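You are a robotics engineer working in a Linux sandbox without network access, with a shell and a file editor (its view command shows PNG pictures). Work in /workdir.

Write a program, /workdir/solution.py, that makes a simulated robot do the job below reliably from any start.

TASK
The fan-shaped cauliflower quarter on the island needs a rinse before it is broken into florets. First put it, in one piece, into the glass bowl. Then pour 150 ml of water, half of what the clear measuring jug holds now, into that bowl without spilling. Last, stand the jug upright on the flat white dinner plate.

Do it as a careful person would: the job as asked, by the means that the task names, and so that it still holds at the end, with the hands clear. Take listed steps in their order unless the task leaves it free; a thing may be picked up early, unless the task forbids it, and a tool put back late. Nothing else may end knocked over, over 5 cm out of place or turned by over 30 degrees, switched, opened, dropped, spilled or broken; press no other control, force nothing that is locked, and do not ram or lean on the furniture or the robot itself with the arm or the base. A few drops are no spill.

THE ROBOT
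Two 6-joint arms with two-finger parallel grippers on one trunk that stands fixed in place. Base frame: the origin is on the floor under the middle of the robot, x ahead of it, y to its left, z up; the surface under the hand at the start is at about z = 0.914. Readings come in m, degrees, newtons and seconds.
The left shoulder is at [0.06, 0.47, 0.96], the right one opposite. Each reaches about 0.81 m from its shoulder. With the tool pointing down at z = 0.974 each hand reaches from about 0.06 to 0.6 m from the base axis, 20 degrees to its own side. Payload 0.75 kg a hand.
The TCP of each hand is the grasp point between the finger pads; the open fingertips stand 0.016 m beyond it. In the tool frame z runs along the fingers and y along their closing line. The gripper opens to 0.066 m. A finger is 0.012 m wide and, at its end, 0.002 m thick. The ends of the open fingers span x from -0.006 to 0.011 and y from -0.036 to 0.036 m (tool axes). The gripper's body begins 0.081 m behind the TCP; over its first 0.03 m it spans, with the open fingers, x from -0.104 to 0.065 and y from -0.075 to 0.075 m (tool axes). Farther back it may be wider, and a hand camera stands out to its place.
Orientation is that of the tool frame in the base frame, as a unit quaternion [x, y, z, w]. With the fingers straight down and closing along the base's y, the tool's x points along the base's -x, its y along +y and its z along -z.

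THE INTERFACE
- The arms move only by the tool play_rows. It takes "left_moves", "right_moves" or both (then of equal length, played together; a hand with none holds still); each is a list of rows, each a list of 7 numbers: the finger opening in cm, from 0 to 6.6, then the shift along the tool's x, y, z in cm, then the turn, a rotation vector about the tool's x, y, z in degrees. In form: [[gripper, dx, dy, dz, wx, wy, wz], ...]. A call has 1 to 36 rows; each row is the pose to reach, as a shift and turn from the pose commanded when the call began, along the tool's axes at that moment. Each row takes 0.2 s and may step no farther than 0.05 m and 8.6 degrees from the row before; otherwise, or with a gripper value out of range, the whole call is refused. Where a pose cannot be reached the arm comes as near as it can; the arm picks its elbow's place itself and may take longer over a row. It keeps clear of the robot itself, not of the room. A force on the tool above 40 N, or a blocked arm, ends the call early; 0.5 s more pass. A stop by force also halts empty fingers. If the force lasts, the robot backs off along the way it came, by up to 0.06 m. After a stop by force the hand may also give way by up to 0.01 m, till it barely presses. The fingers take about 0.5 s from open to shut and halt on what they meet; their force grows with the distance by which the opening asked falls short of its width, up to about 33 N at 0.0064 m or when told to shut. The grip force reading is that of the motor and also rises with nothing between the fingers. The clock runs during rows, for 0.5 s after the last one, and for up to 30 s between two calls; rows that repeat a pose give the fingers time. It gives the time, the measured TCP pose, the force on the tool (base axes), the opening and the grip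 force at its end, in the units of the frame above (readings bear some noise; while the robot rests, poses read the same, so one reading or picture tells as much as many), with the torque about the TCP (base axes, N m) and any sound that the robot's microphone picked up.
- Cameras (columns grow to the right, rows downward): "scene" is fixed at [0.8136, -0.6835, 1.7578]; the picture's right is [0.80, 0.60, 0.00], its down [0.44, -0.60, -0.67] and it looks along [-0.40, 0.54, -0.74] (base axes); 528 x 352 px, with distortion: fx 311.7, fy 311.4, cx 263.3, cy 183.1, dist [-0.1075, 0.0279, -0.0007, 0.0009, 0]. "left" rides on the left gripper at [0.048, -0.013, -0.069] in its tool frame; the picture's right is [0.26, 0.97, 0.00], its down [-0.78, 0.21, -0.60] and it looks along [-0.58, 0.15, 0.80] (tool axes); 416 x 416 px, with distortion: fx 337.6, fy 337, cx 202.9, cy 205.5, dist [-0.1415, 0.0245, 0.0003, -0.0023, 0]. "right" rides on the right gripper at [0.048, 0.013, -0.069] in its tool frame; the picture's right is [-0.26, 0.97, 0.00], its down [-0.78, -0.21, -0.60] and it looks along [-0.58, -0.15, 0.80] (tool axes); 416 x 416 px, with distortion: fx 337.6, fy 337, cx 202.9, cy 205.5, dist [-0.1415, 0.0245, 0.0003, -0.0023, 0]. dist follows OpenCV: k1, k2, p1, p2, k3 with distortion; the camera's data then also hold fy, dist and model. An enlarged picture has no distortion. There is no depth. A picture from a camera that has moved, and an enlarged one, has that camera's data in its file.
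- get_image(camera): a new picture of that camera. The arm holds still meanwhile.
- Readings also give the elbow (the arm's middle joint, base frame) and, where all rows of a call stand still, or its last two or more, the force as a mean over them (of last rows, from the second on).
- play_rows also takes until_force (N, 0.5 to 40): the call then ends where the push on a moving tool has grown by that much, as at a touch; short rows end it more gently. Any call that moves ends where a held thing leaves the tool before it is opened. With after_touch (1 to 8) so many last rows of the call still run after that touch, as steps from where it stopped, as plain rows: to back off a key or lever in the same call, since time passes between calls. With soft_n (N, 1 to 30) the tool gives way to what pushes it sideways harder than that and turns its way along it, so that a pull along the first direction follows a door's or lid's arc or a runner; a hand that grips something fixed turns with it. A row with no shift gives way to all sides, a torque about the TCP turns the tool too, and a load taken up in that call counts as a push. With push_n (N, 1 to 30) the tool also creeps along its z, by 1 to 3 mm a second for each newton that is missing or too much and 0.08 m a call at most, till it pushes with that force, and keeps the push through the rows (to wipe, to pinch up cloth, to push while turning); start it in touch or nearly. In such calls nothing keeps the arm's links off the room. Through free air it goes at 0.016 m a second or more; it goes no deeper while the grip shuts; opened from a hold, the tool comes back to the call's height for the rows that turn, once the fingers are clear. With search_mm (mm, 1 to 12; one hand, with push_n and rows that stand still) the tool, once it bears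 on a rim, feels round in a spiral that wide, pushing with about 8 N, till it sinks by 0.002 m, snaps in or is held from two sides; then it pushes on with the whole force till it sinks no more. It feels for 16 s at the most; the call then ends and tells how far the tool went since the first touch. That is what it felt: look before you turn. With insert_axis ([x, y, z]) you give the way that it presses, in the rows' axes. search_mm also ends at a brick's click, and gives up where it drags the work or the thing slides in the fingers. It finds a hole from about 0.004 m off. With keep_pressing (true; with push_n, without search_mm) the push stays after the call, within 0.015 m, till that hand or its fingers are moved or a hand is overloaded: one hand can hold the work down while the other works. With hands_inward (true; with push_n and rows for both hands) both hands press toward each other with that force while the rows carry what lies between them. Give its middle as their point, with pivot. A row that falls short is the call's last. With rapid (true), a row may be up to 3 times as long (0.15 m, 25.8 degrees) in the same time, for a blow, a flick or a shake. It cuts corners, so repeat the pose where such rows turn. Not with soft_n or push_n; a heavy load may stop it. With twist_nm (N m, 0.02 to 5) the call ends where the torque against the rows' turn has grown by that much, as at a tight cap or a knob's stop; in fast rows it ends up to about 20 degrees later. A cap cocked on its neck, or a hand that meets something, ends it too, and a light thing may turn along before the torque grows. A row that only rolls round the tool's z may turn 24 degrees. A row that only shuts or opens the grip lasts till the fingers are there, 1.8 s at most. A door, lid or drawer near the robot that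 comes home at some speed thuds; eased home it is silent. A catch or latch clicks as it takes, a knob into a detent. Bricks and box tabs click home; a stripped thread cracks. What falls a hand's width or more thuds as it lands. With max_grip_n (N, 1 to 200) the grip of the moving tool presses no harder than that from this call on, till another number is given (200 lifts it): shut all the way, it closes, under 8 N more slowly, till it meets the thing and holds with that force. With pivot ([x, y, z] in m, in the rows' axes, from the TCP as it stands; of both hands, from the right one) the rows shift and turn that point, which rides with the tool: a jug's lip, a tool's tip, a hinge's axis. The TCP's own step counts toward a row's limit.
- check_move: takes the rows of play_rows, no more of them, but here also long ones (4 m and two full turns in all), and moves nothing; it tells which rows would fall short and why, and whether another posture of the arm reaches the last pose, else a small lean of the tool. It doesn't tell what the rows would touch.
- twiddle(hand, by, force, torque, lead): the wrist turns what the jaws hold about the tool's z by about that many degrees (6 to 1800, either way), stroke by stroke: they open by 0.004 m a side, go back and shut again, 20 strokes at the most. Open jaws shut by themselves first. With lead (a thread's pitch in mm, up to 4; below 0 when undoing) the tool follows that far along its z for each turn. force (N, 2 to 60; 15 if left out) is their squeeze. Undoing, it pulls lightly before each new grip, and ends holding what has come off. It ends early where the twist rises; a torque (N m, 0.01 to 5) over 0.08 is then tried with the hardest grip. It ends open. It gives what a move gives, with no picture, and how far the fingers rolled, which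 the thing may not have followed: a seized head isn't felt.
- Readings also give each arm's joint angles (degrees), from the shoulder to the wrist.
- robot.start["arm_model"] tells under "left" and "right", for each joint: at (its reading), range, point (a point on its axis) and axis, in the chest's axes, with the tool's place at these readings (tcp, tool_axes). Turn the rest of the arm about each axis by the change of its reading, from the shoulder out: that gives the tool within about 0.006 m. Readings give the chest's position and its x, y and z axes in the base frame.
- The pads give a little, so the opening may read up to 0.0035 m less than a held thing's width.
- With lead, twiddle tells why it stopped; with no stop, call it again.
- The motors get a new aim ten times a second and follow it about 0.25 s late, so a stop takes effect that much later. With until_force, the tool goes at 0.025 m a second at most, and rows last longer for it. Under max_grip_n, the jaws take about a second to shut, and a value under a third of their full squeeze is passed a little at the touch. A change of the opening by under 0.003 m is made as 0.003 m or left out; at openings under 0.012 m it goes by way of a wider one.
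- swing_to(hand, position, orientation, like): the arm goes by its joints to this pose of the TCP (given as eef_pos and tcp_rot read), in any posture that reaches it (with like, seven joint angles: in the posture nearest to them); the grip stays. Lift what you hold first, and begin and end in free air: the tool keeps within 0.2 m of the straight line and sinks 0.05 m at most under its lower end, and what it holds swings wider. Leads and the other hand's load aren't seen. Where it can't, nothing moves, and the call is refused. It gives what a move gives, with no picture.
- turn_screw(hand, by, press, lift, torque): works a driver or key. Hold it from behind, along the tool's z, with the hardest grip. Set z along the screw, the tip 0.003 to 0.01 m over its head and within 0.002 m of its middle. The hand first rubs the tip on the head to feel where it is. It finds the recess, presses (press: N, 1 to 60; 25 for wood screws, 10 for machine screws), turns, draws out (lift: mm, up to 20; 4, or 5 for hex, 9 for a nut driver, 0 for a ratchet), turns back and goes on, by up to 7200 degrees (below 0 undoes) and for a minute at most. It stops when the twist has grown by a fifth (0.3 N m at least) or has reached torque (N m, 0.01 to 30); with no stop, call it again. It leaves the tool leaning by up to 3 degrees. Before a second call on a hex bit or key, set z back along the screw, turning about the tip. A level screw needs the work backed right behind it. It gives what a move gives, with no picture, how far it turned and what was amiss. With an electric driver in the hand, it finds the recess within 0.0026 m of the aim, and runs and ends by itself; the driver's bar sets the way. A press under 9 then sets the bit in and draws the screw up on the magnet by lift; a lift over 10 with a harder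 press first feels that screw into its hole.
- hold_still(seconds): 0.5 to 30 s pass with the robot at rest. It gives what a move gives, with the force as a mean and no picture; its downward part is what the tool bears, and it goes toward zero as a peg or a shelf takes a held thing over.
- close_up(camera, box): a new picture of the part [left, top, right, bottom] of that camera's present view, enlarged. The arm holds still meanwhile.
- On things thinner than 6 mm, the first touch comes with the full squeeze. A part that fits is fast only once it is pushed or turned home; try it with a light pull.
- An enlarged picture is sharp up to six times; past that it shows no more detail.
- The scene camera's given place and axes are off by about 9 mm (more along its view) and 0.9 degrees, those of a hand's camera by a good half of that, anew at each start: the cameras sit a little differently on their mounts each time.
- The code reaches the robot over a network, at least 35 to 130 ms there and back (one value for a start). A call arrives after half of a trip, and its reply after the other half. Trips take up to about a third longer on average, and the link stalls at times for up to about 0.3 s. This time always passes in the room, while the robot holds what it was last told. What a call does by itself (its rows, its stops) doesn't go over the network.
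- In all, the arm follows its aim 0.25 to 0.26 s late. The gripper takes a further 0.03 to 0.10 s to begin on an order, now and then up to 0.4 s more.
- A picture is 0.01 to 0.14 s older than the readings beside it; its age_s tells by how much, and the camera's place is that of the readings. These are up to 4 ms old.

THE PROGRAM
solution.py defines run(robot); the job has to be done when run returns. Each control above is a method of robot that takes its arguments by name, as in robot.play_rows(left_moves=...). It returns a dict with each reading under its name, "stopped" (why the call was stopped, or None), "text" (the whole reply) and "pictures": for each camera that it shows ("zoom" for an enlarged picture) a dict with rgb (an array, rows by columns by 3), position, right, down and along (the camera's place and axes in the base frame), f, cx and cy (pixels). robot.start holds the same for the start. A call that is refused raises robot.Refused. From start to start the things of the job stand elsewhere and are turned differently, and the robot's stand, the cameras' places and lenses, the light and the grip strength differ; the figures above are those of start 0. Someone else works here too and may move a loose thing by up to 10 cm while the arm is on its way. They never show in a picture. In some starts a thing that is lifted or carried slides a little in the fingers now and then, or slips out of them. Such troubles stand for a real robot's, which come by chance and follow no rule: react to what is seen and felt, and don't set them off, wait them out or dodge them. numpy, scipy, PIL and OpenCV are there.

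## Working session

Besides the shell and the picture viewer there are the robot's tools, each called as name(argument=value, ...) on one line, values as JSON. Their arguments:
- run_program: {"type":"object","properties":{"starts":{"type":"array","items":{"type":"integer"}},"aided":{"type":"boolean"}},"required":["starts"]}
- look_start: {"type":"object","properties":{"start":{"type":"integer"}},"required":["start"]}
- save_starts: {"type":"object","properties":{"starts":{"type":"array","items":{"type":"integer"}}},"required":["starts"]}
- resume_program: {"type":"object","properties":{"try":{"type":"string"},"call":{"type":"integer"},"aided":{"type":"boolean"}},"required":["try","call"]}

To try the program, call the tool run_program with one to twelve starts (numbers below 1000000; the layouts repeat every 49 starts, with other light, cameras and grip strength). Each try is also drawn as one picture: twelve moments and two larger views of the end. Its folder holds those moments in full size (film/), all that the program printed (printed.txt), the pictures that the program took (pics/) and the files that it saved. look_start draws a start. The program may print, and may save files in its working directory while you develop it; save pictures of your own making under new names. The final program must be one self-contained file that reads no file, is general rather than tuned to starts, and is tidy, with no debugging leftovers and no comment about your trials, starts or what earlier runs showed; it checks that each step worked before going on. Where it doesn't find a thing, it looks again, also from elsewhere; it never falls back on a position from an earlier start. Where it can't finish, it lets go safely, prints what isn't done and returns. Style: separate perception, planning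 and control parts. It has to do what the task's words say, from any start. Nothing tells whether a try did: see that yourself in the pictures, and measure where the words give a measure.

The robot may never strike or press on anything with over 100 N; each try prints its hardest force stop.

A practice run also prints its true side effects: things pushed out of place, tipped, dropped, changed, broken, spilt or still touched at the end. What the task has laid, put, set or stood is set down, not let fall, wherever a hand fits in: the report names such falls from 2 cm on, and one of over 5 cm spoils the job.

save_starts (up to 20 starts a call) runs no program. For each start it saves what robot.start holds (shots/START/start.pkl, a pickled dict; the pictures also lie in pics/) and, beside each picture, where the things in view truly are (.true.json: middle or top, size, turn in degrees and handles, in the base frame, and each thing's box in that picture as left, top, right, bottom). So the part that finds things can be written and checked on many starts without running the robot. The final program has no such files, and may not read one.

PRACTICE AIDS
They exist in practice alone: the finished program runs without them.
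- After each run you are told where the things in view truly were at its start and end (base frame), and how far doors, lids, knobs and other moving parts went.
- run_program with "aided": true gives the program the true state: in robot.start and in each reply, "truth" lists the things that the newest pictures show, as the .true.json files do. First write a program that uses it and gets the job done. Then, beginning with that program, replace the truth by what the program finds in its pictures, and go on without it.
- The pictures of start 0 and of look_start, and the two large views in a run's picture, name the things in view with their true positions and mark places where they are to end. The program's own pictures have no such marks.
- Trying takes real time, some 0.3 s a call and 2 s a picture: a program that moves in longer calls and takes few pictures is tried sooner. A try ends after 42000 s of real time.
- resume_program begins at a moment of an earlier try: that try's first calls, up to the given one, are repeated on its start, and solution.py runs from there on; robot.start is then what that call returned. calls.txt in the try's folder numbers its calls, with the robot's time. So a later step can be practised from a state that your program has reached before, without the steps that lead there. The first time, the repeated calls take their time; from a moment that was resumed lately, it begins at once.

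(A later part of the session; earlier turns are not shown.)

```bash
cd /workdir && ls && wc -l src/*.py && cat dev/mkd.sh dev/ed.py dev/lg.sh
```

```text
dev
pics
runs
shots
solution.py
src
start0
view
   133 src/a_geometry.py
   252 src/c_edges.py
   227 src/d_shapes.py
   159 src/e_find.py
    49 src/ee_cameras.py
   192 src/f_arm.py
   343 src/g_plan.py
   193 src/h_control.py
   188 src/i_workspace.py
   485 src/j_job.py
  2221 total
#!/bin/bash
cd /workdir; LC_ALL=C; cat $(ls src/*.py | LC_ALL=C sort) dev/dbg.py $1 > solution.py; python3 -c "import ast;exec(open('solution.py').read().split('# ======== debug')[0])"
def sub(p, old, new, n=1):
    p='/workdir/src/'+p if '/' not in p else p
    s=open(p).read(); assert old in s, (p, old[:60]); open(p,'w').write(s.replace(old,new,n))
def block(p, start, end, new):
    p='/workdir/src/'+p if '/' not in p else p
    s=open(p).read(); a=s.index(start); b=len(s) if end is None else s.index(end,a+len(start)); open(p,'w').write(s[:a]+new+s[b:])
#!/bin/bash
# lg.sh run_start from_call [to_call]
awk -v a=$2 -v b=${3:-9999} '/^\[/{n=substr($1,2)+0; if(n>=a&&n<=b && $0!~/\.\.\.$/ && $0!~/Traceback/) print}' /workdir/runs/$1/log.txt | sed 's/, /,/g; s/  */ /g' | cut -c1-190
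```

```bash
cd /workdir && cat src/j_job.py
```

```text
# ----------------------------------------------------------------------------
# Control: the job
# ----------------------------------------------------------------------------


class Job:
    """A part of the task, done in steps; after a setback, what is held goes back and the step begins anew."""

    TRIES = 12

    def __init__(self, space):
        self.space = space
        self.hand, self.slid = None, 0.0
        self.setbacks = collections.Counter()

    def complete(self):
        for left in reversed(range(self.TRIES)):
            try:
                if self.done():
                    return True
                if left:
                    self.step()
            except Setback as setback:
                print(f"Setback: {setback}.")
                if not self.recover():
                    break
        return False

    def take_back(self):
        """Retrace the way to where the held thing was taken up; False if the hand does not get there."""
        hand = self.hand
        way = [shifted(T, Z * self.slid) for T in hand.track[::-1]]
        for _ in range(3):
            with contextlib.suppress(Setback):
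                hand.follow(way, step=0.012, rest=3)
            if gap(hand.pose, way[-1])[0] < 0.02 or not self.holding():
                return True
            way = way[int(np.argmin([gap(T, hand.pose)[0] for T in way])):]
        return False

    def recover(self):
        """Bring both hands home, empty; False if what is held could not be put down."""
        if self.hand is not None:
            self.setbacks[self.method()] += 1
            if self.hand.loaded and self.holding() and not self.take_back():
                return False
            self.hand.unload()
            with contextlib.suppress(Setback):
                self.let_go()
        self.hand = None
        for hand in self.space.hands.values():
            with contextlib.suppress(Setback):
                hand.fingers(Hand.WIDE, 2)
                self.space.park(hand)
        return True

    def withdraw(self, opening, away):
        """Open the working hand this far, take it to a pose clear of the thing, and bring both hands home."""
        hand = self.hand
        hand.fingers(opening, 5)
        hand.unload()
        hand.follow([away], step=0.01)
        hand.fingers(Hand.WIDE, 2)
        self.hand = None
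        for free in (hand, self.space.other(hand)):
            self.space.park(free)


class QuarterJob(Job):
    """Putting the quarter into the bowl in one piece."""

    RELEASE_HEIGHT = 0.009

    def done(self):
        space = self.space
        bowl = space.locate(Bowl)
        centre = bowl[:3, 3] + Z * 0.055
        inside = paleness(space.cameras.view("scene", centre, 0.17), centre, 0.04) > 0.6
        if inside:
            space.things.pop(Quarter, None)
        return inside

    def method(self):
        return self.hand

    def holding(self):
        return self.hand.width > Pinch.WIDTHS[0] - 0.008

    def let_go(self):
        self.withdraw(Hand.WIDE, backed(self.hand.goal, 0.08))

    def step(self):
        Q = self.space.locate(Quarter)
        if Quarter.propped(Q):
            self.move_into_bowl(Q)
        else:
            self.prop_up(Q)

    def choose_hand(self, Q, method):
        """The hand, its pose on the quarter and its posture that suit the method best."""
        options = []
        for hand, (price, tool) in itertools.product(self.space.hands.values(), method.tools()):
            path = [Q @ tool @ look for look in method.LOOKS] + [Q @ tool]
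            cost, posture = tool_cost(hand.arm, path, without(self.space.things, Quarter))
            if method is Pinch and np.isfinite(cost):
                cost += way_into_bowl(hand.arm, posture, Q, tool, self.space.things)[0]
            options.append((cost + price + 0.5 * self.setbacks[hand], hand, tool, posture))
        cost, *choice = min(options, key=lambda option: option[0])
        if not np.isfinite(cost):
            raise Setback("no hand can get at the quarter's narrow end")
        return choice

    def sight(self, Q, tool, look, far):
        """Look at the quarter from near the tool's pose on it, until it shows where it is expected."""
        space, hand = self.space, self.hand
        for _ in range(3):
            if not np.isfinite(hand.arm.strain([Q @ tool @ look, Q @ tool], hand.joints)[0]):
                raise Setback("the quarter is out of reach")
            hand.reach(Q @ tool @ look, tolerance=0.005)
            view, expected = space.cameras.view(hand.side).halved(), Q
            if far:
                score, Q = fit_around(view, Quarter.outline, spins(Q, (0, -4, 4)), 0.055, lean=1.0, spin=2.0)
            else:
                score, Q = nudge(view, Quarter.outline, Q, tool[:3, 3], 0.014)
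            if score < (space.SURE if far else space.GLIMPSE):
                break
            if gap(Q @ tool, expected @ tool)[0] < (0.025 if far else 0.01):
                return Q
        raise Setback("the quarter is not where it was")

    def approach(self, hand, Q, tool, posture, looks):
        """Bring the open hand up to the quarter in stages, with a new look at each; gives the quarter's pose."""
        self.space.travel(hand, Q @ tool @ looks[0], posture)
        self.hand = hand
        Q = self.sight(Q, tool, looks[0], True)
        self.space.register(Quarter, Q)
        for look in looks[1:]:
            Q = self.sight(Q, tool, look, False)
        return Q

    def prop_up(self, Q):
        hand, tool, posture = self.choose_hand(Q, Cradle)
        Q = self.approach(hand, Q, tool, posture, Cradle.LOOKS)
        path, away = Cradle.path(Q)
        hand.opening = Cradle.OPENING
        hand.reach(backed(path[0], 0.012))
        hand.follow(path, step=0.006, rest=2)
        hand.trim(tolerance=0.004)
        self.space.things[Quarter] = Quarter.resting(Q @ pose(Quarter.PROPPED, Cradle.ROLLS_BY))
        self.withdraw(Cradle.OPENING, away)

    def pinch(self, hand, Q, tool, posture):
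        Q = self.approach(hand, Q, tool, posture, Pinch.LOOKS)
        hand.opening = Pinch.OPENING
        hand.follow([backed(Q @ tool, 0.003)], step=0.006, rest=0)
        hand.reach(Q @ tool)
        hand.shut(2.0)
        if not Pinch.WIDTHS[0] < hand.width < Pinch.WIDTHS[1]:
            raise Setback("the fingers did not meet the quarter's narrow end")
        hand.shut(Pinch.FORCE, 5)
        return Q

    def move_into_bowl(self, Q):
        hand, tool, posture = self.choose_hand(Q, Pinch)
        held = inverse(self.pinch(hand, Q, tool, posture)) @ hand.goal
        hand.load(0.0)
        self.bring_over_bowl(held)
        self.lower(held, 0.04)
        self.sight_bowl(held)
        for above in (0.025, self.RELEASE_HEIGHT):
            self.lower(held, above)
        del self.space.things[Quarter]
        self.let_go()

    def bring_over_bowl(self, held):
        """Carry the quarter to above the bowl, following the bowl if it is moved meanwhile."""
        space, hand = self.space, self.hand
        space.recheck(Bowl)
        for _ in range(3):
            bowl = space.things[Bowl]
            cost, way = way_into_bowl(hand.arm, hand.joints, hand.goal @ inverse(held), held, space.things)
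            if not np.isfinite(cost):
                raise Setback("there is no way from the quarter to the bowl")
            hand.follow([way[1] @ held], step=0.004, rest=0)
            hand.follow([way[2] @ held], step=0.008)
            hand.trim(1)
            hand.follow([way[3] @ held], step=0.015, turn=4)
            hand.trim()
            space.recheck(Bowl)
            if gap(bowl, space.things[Bowl])[0] < 0.01:
                return
        raise Setback("the quarter does not come over the bowl")

    def sight_bowl(self, held):
        """Make the readings agree better with the arcs of the rim that the hand sees past the quarter."""
        space, hand = self.space, self.hand
        view, bowl = space.cameras.view(hand.side), space.things[Bowl]
        view.hide_solid(apply(hand.pose @ inverse(held), Quarter.POINTS))
        score, seen = nudge(view.halved(), Bowl.outline, bowl, Z * Bowl.SOLID[2], 0.02)
        off = (seen - bowl)[:3, 3] * np.interp(score, (0.12, 0.3), (0, 1)) * (0.8, 0.8, 0.5)
        space.things[Bowl] = shifted(bowl, off)

    def lower(self, held, above):
        """Bring the held quarter to this height above its resting place in the bowl."""
        hand = self.hand
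        if not self.holding():
            raise Setback("the quarter slipped out")
        Q = hand.goal @ inverse(held)
        hand.reach(in_bowl(Q, self.space.things[Bowl], above) @ held, 0.007)


class JugJob(Job):
    """Pouring the portion into the bowl and standing the jug on the plate.

    For a held jug at J the hand reads J @ held.
    """

    def __init__(self, space):
        super().__init__(space)
        self.grips = list(Grip.every([hand.arm for hand in space.hands.values()]))
        self.water, self.holds, self.misread = space.water, 0, 0.0
        self.last_rest = self.grip = self.held = None

    def done(self):
        if not self.water.poured:
            return False
        jug, plate = (self.space.locate(kind) for kind in (Jug, Plate))
        return level_distance(jug[:3, 3], plate[:3, 3]) < Plate.FLOOR_RADIUS - Jug.FOOT + 0.01

    def method(self):
        return self.grip

    def holding(self):
        return self.hand.width > 0.003

    def let_go(self):
        self.withdraw(self.grip.opening, self.grip.away(self.hand.goal, 0.075))

    def tools(self, jugs):
        return [J @ self.held for J in jugs]

    def shift(self, by):
        self.space.shift(by * (1, 1, 0))
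        self.last_rest = shifted(self.last_rest, by * (1, 1, 0))

    def plan(self, grip=None, now=None, tool=None):
        """The next Carry; if given, in this grip, from this posture and with the tool lying so on the jug."""
        space = self.space
        grips = [Grip(g.arm, tool, g.carries) if g is grip and tool is not None else g for g in self.grips]
        prices = [g.price + 0.7 * self.setbacks[g] + 0.3 * self.holds for g in self.grips]
        routes = JugRoutes(grips, prices, space.things, space.table, self.last_rest, space.cameras.scene[:3, 3])
        chain = routes.chain(not self.water.poured, grip and self.grips.index(grip), now)
        if chain is None:
            raise Setback("no way was found to move the jug")
        return chain[0]

    def plan_onward(self):
        self.space.things[Jug] = self.hand.goal @ inverse(self.held)
        return self.plan(self.grip, self.hand.joints, self.held)

    def step(self):
        space = self.space
        for kind in (Bowl, Plate, Jug):
            self.last_rest = space.locate(kind)
        for _ in range(0 if self.water.poured else 2):
            space.gauge()
        self.take(self.plan())
        self.holds += 1
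        if not self.grip.carries:
            return self.turn(self.plan_onward())
        self.lift()
        for _ in range(3):
            space.recheck(Plate if self.water.poured else Bowl)
            carry = self.plan_onward()
            if carry.side is None:
                self.carry(carry.path[1:-1])
                return self.set_down(carry.path[-1])
            self.carry(carry.path[1:])
            self.pour(carry.side)
        raise Setback("the arm cannot tilt the jug over the bowl")

    def as_taken(self, seen, hand, grip):
        """The pose at which the hand has to take a jug that it sees there: turned as it seems, placed as it is."""
        J, place = unskewed(seen, self.space.things[Jug], hand.pose), grip.tool[:3, 3]
        return shifted(seen, apply(J, place) - apply(seen, place))

    def inspect(self, hand, carry):
        """Look at the jug with the hand that is to take it; gives its pose as that hand has to take it."""
        space = self.space
        known = space.things[Jug]
        for choice, enough in enumerate(space.ENOUGH + np.array([0.1, 0.06, 0.03])):
            space.stand_off(hand, apply(known, (0.045, 0, 0.08)), 0.27, choice, carry.posture)
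            view = space.cameras.view(hand.side)
            score, seen = fit_around(view, space.outline(Jug), spins(known, (0, -4, 4)), 0.05, spin=0.7)
            if score > enough:
                break
            space.recheck(Jug)
            if choice == 2 or gap(known, space.things[Jug])[0] > 0.02:
                raise Setback("the jug is not where it was")
        space.register(Jug, unskewed(seen, known, hand.pose))
        return self.as_taken(seen, hand, carry.grip)

    def close_in(self, J):
        """Look at the jug at about J from just before the hold; gives the tool's pose in the hold."""
        space, hand, grip = self.space, self.hand, self.grip
        for distance in (0.075, 0.06):
            hand.reach(grip.away(J @ grip.tool, distance), tolerance=0.004)
            view = space.cameras.view(hand.side).halved()
            score, seen = nudge(view, space.outline(Jug), J, grip.tool[:3, 3], 0.025)
            if score > space.ENOUGH + 0.03:
                return self.as_taken(seen, hand, grip) @ grip.tool
        if grip.carries:
            raise Setback("the jug's handle is not to be seen")
        return J @ grip.tool

    def shut_at(self, tool, opening, force):
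        """Take the fingers, this far open, to a pose and shut them; gives their opening."""
        hand = self.hand
        hand.fingers(opening, 3)
        hand.reach(tool, 0.008)
        hand.shut(force)
        return hand.width

    def take_handle(self, tool):
        """Feel for where the handle leaves the fingers' pads, and hold it in their middle."""
        opening = self.grip.opening
        for depth in Feeling.DEPTHS:
            width, opening = self.shut_at(self.grip.away(tool, -depth), opening, 200.0), Feeling.OPENING
            if width <= Feeling.ON_PADS:
                break
        for _ in range(2):
            if not 0.003 < width < 0.014:
                raise Setback("the fingers missed the handle")
            depth -= Feeling.too_deep(width)
            width = self.shut_at(self.grip.away(tool, -depth), opening, 200.0)
            if Feeling.ON_PADS < width < 0.014:
                return
        raise Setback("the fingers do not hold the handle well")

    def take(self, carry):
        space, grip = self.space, carry.grip
        hand = space.hands[grip.arm.side]
        space.park(space.other(hand))
        J = self.inspect(hand, carry)
        self.last_rest = space.things[Jug]
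        ready = grip.away(J @ grip.tool, 0.085)
        space.travel(hand, ready, hand.arm.way([ready], self.plan(grip, carry.posture).posture)[0])
        self.hand, self.grip, self.slid = hand, grip, 0.0
        tool = self.close_in(J)
        hand.opening = grip.opening
        hand.reach(grip.away(tool, 0.035))
        if grip.carries:
            self.take_handle(tool)
        elif not 0.002 < self.shut_at(tool, grip.opening, 15.0) < 0.015:
            raise Setback("the fingers missed the jug's rim")
        self.shift((hand.goal - self.last_rest @ grip.tool)[:3, 3])
        self.held = inverse(self.last_rest) @ hand.goal

    def turn(self, carry):
        self.hand.follow(self.tools(shifted(J, Z * 0.003) for J in carry.path), step=0.008, turn=3, rest=2)
        self.space.things[Jug] = carry.path[-1]
        self.let_go()

    def lift(self):
        self.held = inverse(Grip.DROOP) @ self.held
        self.hand.load(Hand.JUG_TRAIL)
        self.hand.follow(self.tools([shifted(self.last_rest, Z * 0.065)]), step=0.007)
        self.hand.trim()

    def carry(self, path):
        self.hand.follow(self.tools(path[:1]), step=0.012, rest=0)
        self.hand.follow(self.tools(path), step=0.014, turn=4, rest=2)
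        self.hand.trim()

    def look(self, reference, with_water):
        """A Sighting of the held jug beside the reference thing."""
        if not self.holding():
            raise Setback("the jug slipped out")
        return self.space.relate(self.hand.pose @ inverse(self.held), reference, with_water)

    def adjust(self, seen, point, with_sag):
        """Make the readings agree with how far the jug is seen to have slid and sagged, and where this point of it is.

        The edges that show of its clear wall lie a little inside, so it seems farther away than it is.
        It cannot slide upwards: where it seems to, the hand's height is misread in this posture.
        """
        tool, hold = self.hand.pose, self.held[:3, 3]
        ray = Jug.middle(seen.pose) - seen.eye
        J = shifted(seen.pose, -0.016 * ray)
        J = shifted(J, 0.25 * ray * (tool[2, 3] - apply(J, hold)[2]) / ray[2])
        slide, sag = tool[2, 3] - apply(J, hold)[2], rotvec(self.held @ inverse(tool) @ J)[1]
        self.held = shifted(turned(self.held, -sag * with_sag * Y, hold), Z * slide)
        self.misread += min(self.slid + slide, 0)
        self.slid = max(self.slid + slide, 0)
        self.shift(apply(tool @ inverse(self.held), point) - apply(J, point))

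    def measure(self):
        """Note the water in the held jug from two looks that agree; gives the last Sighting."""
        volumes = []
        for _ in range(5):
            self.space.link.call("hold_still", seconds=1)
            seen = self.look(Bowl, True)
            volumes.append(seen.volume)
            if len(volumes) > 1 and abs(volumes[-1] - volumes[-2]) < 8:
                self.water.note(np.mean(volumes[-2:]))
                return seen
        raise Setback("the water's level is not to be seen")

    def pour(self, side):
        """Pour in helpings until the portion is out, or until the jug has to be brought to another side."""
        self.water.start_over()
        self.misread = 0.0
        for helping in range(10):
            self.adjust(self.measure(), Z * Jug.HEIGHT, helping == 0)
            if self.water.poured:
                break
            if self.slid > Grip.ROOM_TO_SLIDE:
                raise Setback("the jug has slid in the fingers and needs a new hold")
            tilt = self.water.next_tilt()
            side = self.best_side(side, tilt)
            if side is None:
                break
            self.tilt(side, tilt)
        self.held = shifted(self.held, -Z * self.misread)
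        self.space.park(self.space.other(self.hand))

    def best_side(self, side, tilt):
        """The side, near the given one, from which the jug as it is held pours most easily; None if it does not."""
        space, grip = self.space, Grip(self.grip.arm, self.held, True)
        here, things = self.hand.goal @ inverse(self.held), without(space.things, Jug)

        def cost(other):
            jugs = pouring(grip.arm, things[Bowl], other, np.linspace(0, tilt + 2, 13))
            way_there = grip.cost(through([here, jugs[0]], 0.01, 3), things, self.hand.joints)[0]
            tilting = grip.cost_to_pour(jugs, things, space.cameras.scene[:3, 3], self.hand.joints)
            return 0.06 * abs(other - side) + 0.1 * way_there + tilting

        best = min(side + np.arange(-15, 16, 5), key=cost)
        return best if np.isfinite(cost(best)) else None

    def tilt(self, side, tilt):
        """Tilt the jug over the bowl, let it run out and right it again."""
        space, hand = self.space, self.hand

        def tools(angles):
            return self.tools(pouring(hand.arm, space.things[Bowl], side, angles))

        hand.follow(tools([0]), step=0.01, turn=3, rest=0)
        upright = len(hand.track)
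        hand.follow(tools(np.arange(4, 49, 4)))
        hand.trim()
        if gap(hand.pose, hand.goal)[0] > 0.015:
            raise Setback("the jug does not come over the bowl")
        hand.follow(tools([*np.linspace(50, tilt - 8, 5), *np.arange(tilt - 7, tilt + 0.5)]))
        space.link.call("hold_still", seconds=4)
        hand.follow(tools([*np.arange(tilt - 2, 0, -4), 0]), rest=2)
        del hand.track[upright:]
        hand.trim(1)

    def set_down(self, J):
        space, hand = self.space, self.hand
        hand.reach(shifted(J, Z * 0.05) @ self.held, 0.008)
        if J[2, 3] > TABLE + Plate.FLOOR / 2:
            space.things[Jug] = J
            self.adjust(self.look(Plate, False), np.zeros(3), True)
            J = standing(space.things[Plate][:3, 3], yaw_of(J), J[2, 3])
            hand.reach(shifted(J, Z * 0.05) @ self.held, 0.008)
        hand.follow(self.tools([J]), step=0.005, rest=0)
        hand.unload()
        hand.follow(self.tools([shifted(J, -Z * 0.004) @ Grip.DROOP]), step=0.004, turn=1, rest=3)
        space.things[Jug] = Jug.resting(J)
        self.let_go()


def run(robot):
    space = Workspace(robot)
    try:
        space.survey()
    except Setback as setback:
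        return print(f"Nothing is done: {setback}.")
    if not QuarterJob(space).complete():
        return print("Not done: the quarter is not in the bowl, no water is poured and the jug is not on the plate.")
    jug = JugJob(space)
    if not jug.complete():
        print("Not done: " + ("" if space.water.poured else "the portion is not poured and ") + "the jug is not on the plate.")
```

```bash
cd /workdir && cat src/g_plan.py
```

```text
# ----------------------------------------------------------------------------
# Planning: how to handle the quarter
# ----------------------------------------------------------------------------

FINGER_MIDDLE, FINGERTIP = 0.0026, 0.016


def from_fingertips(T):
    """The tool pose that puts the point midway between the fingertips at T."""
    return T @ pose(place=(-FINGER_MIDDLE, 0, -FINGERTIP))


class Cradle:
    """Lifting the narrow end on two fingers rolls the quarter onto its broad end."""

    OPENING = 0.026
    AXIS, NARROW_END = heading(19), heading(109)
    CONTACT = 0.002 * AXIS + 0.058 * NARROW_END - 0.002 * Z
    TOOL = from_fingertips(aimed(-71, 30, CONTACT))
    ROLLS_BY = -0.04 * NARROW_END
    LOOKS = (pose(rotation(Y * 10), (0, 0, -0.145)), pose(place=(0, 0, -0.095)), pose(place=(0, 0, -0.055)))

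    @classmethod
    def tools(cls):
        return [(0.0, cls.TOOL)]

    @classmethod
    def path(cls, Q):
        tool, axis, rolling = Q @ cls.TOOL, Q[:3, :3] @ cls.AXIS, cls.rolling()
        path = [shifted(tool, apply(Q, point) - apply(Q, cls.CONTACT)) for point in rolling]
        return path, shifted(path[-1], 0.05 * np.cross(Z, axis) + 0.02 * Z)

    @classmethod
    def rolling(cls):
        T = np.eye(4)
        floor = Quarter.POINTS[:, 2].min()
        for _ in range(17):
            yield apply(T, cls.CONTACT)
            points = apply(T, Quarter.POINTS)
            T = turned(T, 3 * cls.AXIS, points[points[:, 2] < points[:, 2].min() + 0.002].mean(axis=0))
            T = shifted(T, Z * (floor - apply(T, Quarter.POINTS)[:, 2].min()))


class Pinch:
    """The raised end of the propped quarter, between the coring cut and the underside."""

    OPENING, FORCE, WIDTHS = 0.056, 10.0, (0.022, 0.041)
    NORMAL = Quarter.NORMALS[2]
    END = unit(np.cross(NORMAL, heading(17.7)))
    ACROSS = np.cross(END, NORMAL)
    STRAIGHT = from_fingertips(frame(-END, 0.05 * ACROSS - NORMAL, 0.005 * ACROSS + 0.057 * END + 0.0145 * NORMAL))
    LOOKS = (pose(rotation(Y * 8), (0.06, 0, -0.115)), pose(place=(0.025, 0, -0.06)), pose(place=(0, 0, -0.025)))

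    @classmethod
    def tools(cls):
        """The grips with their prices: swivelling about the closing line lengthens the arm's reach."""
        return [(abs(angle) / 40, turned(cls.STRAIGHT, cls.STRAIGHT[:3, 1] * angle, backed(cls.STRAIGHT, -0.011)[:3, 3]))
                for angle in range(-48, 49, 8)]


def in_bowl(Q, bowl, above=0.0):
    """The quarter, turned as Q, where it lies deepest in the bowl without touching; raised by above."""
    points = Quarter.POINTS @ Q[:3, :3].T

    def height(aside):
        return np.max(np.interp(np.hypot(*(points[:, :2] + aside).T), *Bowl.INSIDE) - points[:, 2])

    aside = min(itertools.product(np.arange(-0.02, 0.021, 0.004), repeat=2), key=height)
    return pose(Q[:3, :3], bowl[:3, 3] + (*aside, height(aside) + above))


def way_into_bowl(arm, now, Q, held, things):
    """The cost and the poses of the held quarter from Q, up past the rim and over it to the bowl's floor."""
    top = Z * (TABLE + Bowl.SOLID[2] + Quarter.PROPPED_HEIGHT + 0.03)
    others = without(without(things, Bowl), Quarter)

    def cost(way):
        return tool_cost(arm, [T @ held for T in through(way, 0.03, 10)], others, now)[0]

    def rising_cost(way):
        balls = placed_balls(through(way[1:], 0.02, 10)[1:], np.insert(Quarter.POINTS, 3, 0, axis=1))
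        return (cost(way) + min(penalty(clearance(balls, without(things, Quarter)), -0.01, 0.02), 3.0)
                + 3 * level_distance(way[0][:3, 3], way[-1][:3, 3]))

    rising = min(([Q, shifted(Q, Z * 0.015), pose(Q[:3, :3], Q[:3, 3] * (1, 1, 0) + top + (*aside, 0))]
                  for aside in itertools.product(np.arange(-0.075, 0.076, 0.025), repeat=2)), key=rising_cost)
    ends = [in_bowl(T, things[Bowl]) for T in spins(Q, range(-90, 91, 10))]
    way = min((rising + [pose(end[:3, :3], end[:3, 3] * (1, 1, 0) + top), end] for end in ends),
              key=lambda way: cost(way) + 0.002 * gap(Q, way[-1])[1])
    return cost(way), way


# ----------------------------------------------------------------------------
# Planning: how to handle the jug
# ----------------------------------------------------------------------------


class Grip:
    """A way for one arm to hold the jug: by the handle to carry it, or by the rim to turn it where it stands."""

    # Low on the handle's straight bar: a jug that slides keeps its lean until the fingers come to the bend.
    ON_HANDLE = np.array([Jug.HANDLE, 0, 0.066])
    ROOM_TO_SLIDE = 0.025
    PITCH, DEPTH, SPLAY = 30, -0.004, 5
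    # Under the jug's weight, hand and jug hang lower than the readings say.
    DROOP = shifted(turned(np.eye(4), -4 * Y, ON_HANDLE), -0.002 * Z)

    def __init__(self, arm, tool, carries):
        self.arm, self.tool, self.carries = arm, tool, carries
        self.opening = 0.033 if carries else 0.05
        self.price = 1.0 if carries else 1.3

    @classmethod
    def every(cls, arms):
        for arm, side in itertools.product(arms, (90, -90)):
            on_handle = aimed(side + cls.SPLAY * np.sign(side), cls.PITCH, cls.ON_HANDLE)
            yield cls(arm, on_handle @ pose(place=(-FINGER_MIDDLE, 0, cls.DEPTH)), True)
            for at in (-135, -105, -75, -45, 45, 75, 105, 135):
                yield cls(arm, aimed(at + side, 45, heading(at) * 0.059 + Z * 0.137), False)

    def cost(self, jugs, things, now=None):
        """The cost of moving the held jug along these poses, and the posture to begin in."""
        cost, posture = tool_cost(self.arm, [J @ self.tool for J in jugs], things, now, True)
        if np.isfinite(cost):
            cost += penalty(clearance(placed_balls(jugs, Jug.BALLS), things), 0.0, 0.03)
        return cost, posture

    def away(self, tool, distance):
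        """The tool drawn back from its hold: level from the handle, along its fingers from the rim."""
        return shifted(tool, -distance * unit(tool[:3, 2] * (1, 1, not self.carries)))

    def cost_at_rest(self, J, things):
        """The cost of taking or leaving the jug where it stands at J."""
        tool = J @ self.tool
        path = [self.away(tool, 0.075), self.away(tool, 0.035), tool, shifted(tool, Z * 0.05 * self.carries)]
        return tool_cost(self.arm, path, things, None, True)[0]

    def cost_to_pour(self, jugs, things, eye, now=None):
        """Like cost; the wrist also has to stay well bent, and the arm should not hide the jug from the eye."""
        cost, posture = self.cost(jugs, things, now)
        if np.isfinite(cost):
            tools = [J @ self.tool for J in jugs]
            cost += penalty(np.abs(self.arm.way(tools, posture)[:, 4]).min(), 8, 35)
            for J, balls in zip(jugs[::3], self.arm.balls(tools[::3])):
                middle = Jug.middle(J)
                sight = np.insert(middle + np.outer(np.linspace(0, 0.5, 15), unit(eye - middle)), 3, 0, axis=1)
                cost += 0.3 * min(penalty(separation(sight, balls), -0.02, 0.06), 1.5)
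        return cost


class Feeling:
    """Behind their pads the fingers are hollow, so how far they shut on the handle tells when they reach too far."""

    ON_PADS, OPENING = 0.00915, 0.018
    # Any deeper, the gripper's body would push the jug.
    DEPTHS = (0.004, 0.01)

    @classmethod
    def too_deep(cls, width):
        """How far fingers that shut to this width in a probe reach beyond the best hold."""
        return np.interp(width, (0.0055, 0.0066, 0.0085, cls.ON_PADS, 0.0096), (0.02, 0.016, 0.0125, 0.0095, 0.008))


def pouring(arm, bowl, side, tilts):
    """The jug's poses at these tilts, pouring from a bearing of the bowl: upright it hangs beside the rim.

    An arm that has far to reach pours into the nearer half of the bowl.
    """
    towards_arm, across = (arm.shoulder - bowl[:3, 3]) * (1, 1, 0), heading(side + 90)
    target = bowl[:3, 3] + across * (across @ unit(towards_arm)) * np.interp(np.linalg.norm(towards_arm), (0.57, 0.65), (0, 0.03))
    poses = []
    for tilt in tilts:
        out, height = (np.interp(tilt, (0, 50, 60), values) for values in ((0.14, 0.035, 0.03), (0.195, 0.175, 0.16)))
        R = rotation(Z * side) @ rotation(-Y * tilt)
        poses.append(pose(R, target + heading(side) * out + Z * height - R @ Jug.LIP))
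    return poses


def carrying(start, end, height, long_way):
    """The jug's poses from start to end, upright, with its base at least this high between them."""
    spin = wrap(yaw_of(end) - yaw_of(start))
    spin -= 360 * np.sign(spin) * long_way
    shares = np.linspace(0, 1, 2 + int(max(abs(spin) / 8, level_distance(start[:3, 3], end[:3, 3]) / 0.03)))
    return ([start] + [standing(start[:3, 3] + (end - start)[:3, 3] * s, yaw_of(start) + spin * s, TABLE + height)
                       for s in shares] + [end])


class Carry:
    """One hold on the jug: the grip, the jug's path, and the bowl's side if the path leads to the pour."""

    def __init__(self, grip, path, posture, side):
        self.grip, self.path, self.posture, self.side = grip, path, posture, side


class JugRoutes:
    """The cheapest chain of holds that takes the jug to the bowl and then onto the plate.

    Between two holds the jug rests on the table, where the other hand or another grip takes over.
    """

    YAWS = range(0, 360, 15)
    TILTS = (0, 12, 25, 37, 48, 60, 71)

    def __init__(self, grips, prices, things, table, last_rest, eye):
        self.grips, self.prices, self.jug, self.things = grips, np.array(prices), things[Jug], without(things, Jug)
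        in_place = spins(last_rest, self.YAWS)
        on_table = in_place + [standing(place, yaw) for place in self.free_spots(table) for yaw in self.YAWS]
        self.rests = on_table + [standing(things[Plate][:3, 3], yaw, TABLE + Plate.FLOOR) for yaw in self.YAWS]
        self.on_plate = np.arange(len(self.rests)) >= len(on_table)
        self.tiltings = [[pouring(g.arm, things[Bowl], side, self.TILTS) for side in self.YAWS] for g in grips]
        self.holds = np.array([[g.cost_at_rest(J, self.things) if g.carries or i < len(in_place) else np.inf
                                for i, J in enumerate(self.rests)] for g in grips])
        crowding = [penalty(clearance(placed_balls([J], Jug.BALLS), self.things), 0.008, 0.04) for J in on_table]
        self.leavings = self.holds + np.pad(crowding, (0, len(self.YAWS)))
        self.pours = np.array([[g.cost_to_pour(tilting, self.things, eye) if g.carries else np.inf
                                for tilting in tiltings] for g, tiltings in zip(grips, self.tiltings)])
        self.pours += [[np.interp(within(table, tilting[0]), (0, 0.05), (0.4, 0)) for tilting in tiltings]
                       for tiltings in self.tiltings]
        self.after = self.costs_to_go(np.where(self.on_plate, 0.0, np.inf), np.inf)
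        self.after_pour = (self.leavings + self.after).min(axis=1)
        self.before = self.costs_to_go(np.full(len(self.rests), np.inf), self.pours.min(axis=1) + self.after_pour)

    def free_spots(self, table):
        """Places between the bowl and the plate, well inside the table's edge, with room for the jug."""
        middle = (self.things[Bowl][:2, 3] + self.things[Plate][:2, 3]) / 2
        spots = [middle + shift for shift in itertools.product(np.arange(-0.16, 0.161, 0.04), repeat=2)]
        return [p for p in spots if within(table, standing(p)) > 0.07
                and clearance([(*p, TABLE + z, 0.06) for z in (0.02, 0.1)], self.things) > 0.02]

    def costs_to_go(self, costs, finishing):
        """For each rest, the least cost to the job's end if all ways between rests were free."""
        for _ in range(4):
            onward = np.minimum((self.leavings + costs).min(axis=1), finishing)
            via = (self.holds + (self.prices + onward)[:, None]).min(axis=0)
            costs = np.where(self.on_plate, costs, np.minimum(costs, via))
        return costs

    def moves(self, start, rest, to_pour, held):
        """What may come next: (cost, estimate of what follows, grip's index, rest's index, side's index)."""
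        for g in range(len(self.grips)) if held is None else [held]:
            taking = self.prices[g] + self.holds[g, rest] if held is None else 0
            to_go = self.before if to_pour else self.after
            for r in np.flatnonzero(np.isfinite(taking + self.leavings[g] + to_go)):
                yield taking + self.leavings[g, r] + effort(start, self.rests[r]), to_go[r], g, r, None
            for s in np.flatnonzero(np.isfinite(taking + self.pours[g] + self.after_pour[g]) & to_pour):
                yield taking + self.pours[g, s] + effort(start, self.tiltings[g][s][0]), self.after_pour[g], g, None, s

    def best_way(self, start, now, g, r, s):
        """The added cost and the Carry for a move, over or around what is in between."""
        grip, best = self.grips[g], (np.inf, None)
        ending = [self.rests[r]] if s is None else self.tiltings[g][s]
        for height, long_way in itertools.product((0.065, 0.135) if grip.carries else (0.0,), (False, True)):
            path = carrying(start, ending[0], height, long_way)
            followed, posture = grip.arm.strain([J @ grip.tool for J in path + ending], now, True)
            if np.isfinite(followed):
                cost = 0.4 * grip.cost(path[1:-1], self.things, posture)[0] + 0.3 * (height > 0.1)
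                if cost < best[0]:
                    best = cost, Carry(grip, path, posture, None if s is None else self.YAWS[s])
        return best

    def chain(self, to_pour, held=None, now=None):
        """The Carries from the jug's present pose to the job's end, or None; held is the index of its grip."""
        queue, order, visited = [], itertools.count(), set()

        def branch(spent, chain, start, rest, to_pour, held, now):
            for cost, to_go, *move in self.moves(start, rest, to_pour, held):
                heapq.heappush(queue, (spent + cost + 1.2 * to_go, next(order), spent + cost,
                                       chain, start, now, to_pour, move, None))

        branch(0, [], self.jug, 0, to_pour, held, now)
        for _ in range(1500):
            if not queue:
                break
            key, _, spent, chain, start, now, to_pour, (g, r, s), carry = heapq.heappop(queue)
            state = (r, to_pour) if s is None else (g, s, "pour")
            if state in visited:
                continue
            if carry is None:
                cost, carry = self.best_way(start, now, g, r, s)
                if carry:
                    heapq.heappush(queue, (key + cost, next(order), spent + cost,
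                                           chain, start, now, to_pour, (g, r, s), carry))
                continue
            visited.add(state)
            if s is not None:
                posture = carry.grip.arm.way([J @ carry.grip.tool for J in carry.path], carry.posture)[-1]
                branch(spent, chain + [carry], carry.path[-1], None, False, g, posture)
            elif self.on_plate[r]:
                return chain + [carry]
            else:
                branch(spent, chain + [carry], self.rests[r], r, to_pour, None, None)
        return None


def effort(start, end):
    return 0.3 * level_distance(start[:3, 3], end[:3, 3]) + 0.001 * abs(wrap(yaw_of(end) - yaw_of(start)))


class Water:
    """What is known of the water in the jug, and the tilts that pour the portion in a few helpings."""

    # The jug keeps this many millilitres at this tilt, and so many fewer for each further degree.
    KEEPS, AT_TILT, PER_DEGREE = 225.0, 64.0, 16.0
    TOLERANCE = 7.0

    def __init__(self):
        self.left, self.at_first = 2 * PORTION, []
        self.begun, self.tilt = False, None

    @property
    def level(self):
        return Jug.level(self.left)

    @property
    def goal(self):
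        return np.median(self.at_first) - PORTION

    @property
    def poured(self):
        return self.begun and self.left - self.goal < self.TOLERANCE

    def bounds(self):
        """The least and the most millilitres that may be left."""
        return 70.0 if self.begun else self.left - 60, self.left + 60

    def note(self, left):
        self.left = left
        if not self.begun:
            self.at_first.append(left)

    def start_over(self):
        """Forget the last tilt, as the jug is held in another way."""
        self.tilt = None

    def next_tilt(self):
        """The tilt for the next helping: at first well short of the goal, then most of the remaining way."""
        excess = self.left - self.goal
        if self.tilt is None:
            self.tilt = self.AT_TILT + (self.KEEPS - self.goal - 55) / self.PER_DEGREE
        else:
            self.tilt += (0.7 * excess + 2) / self.PER_DEGREE
        self.begun = True
        return self.tilt
```

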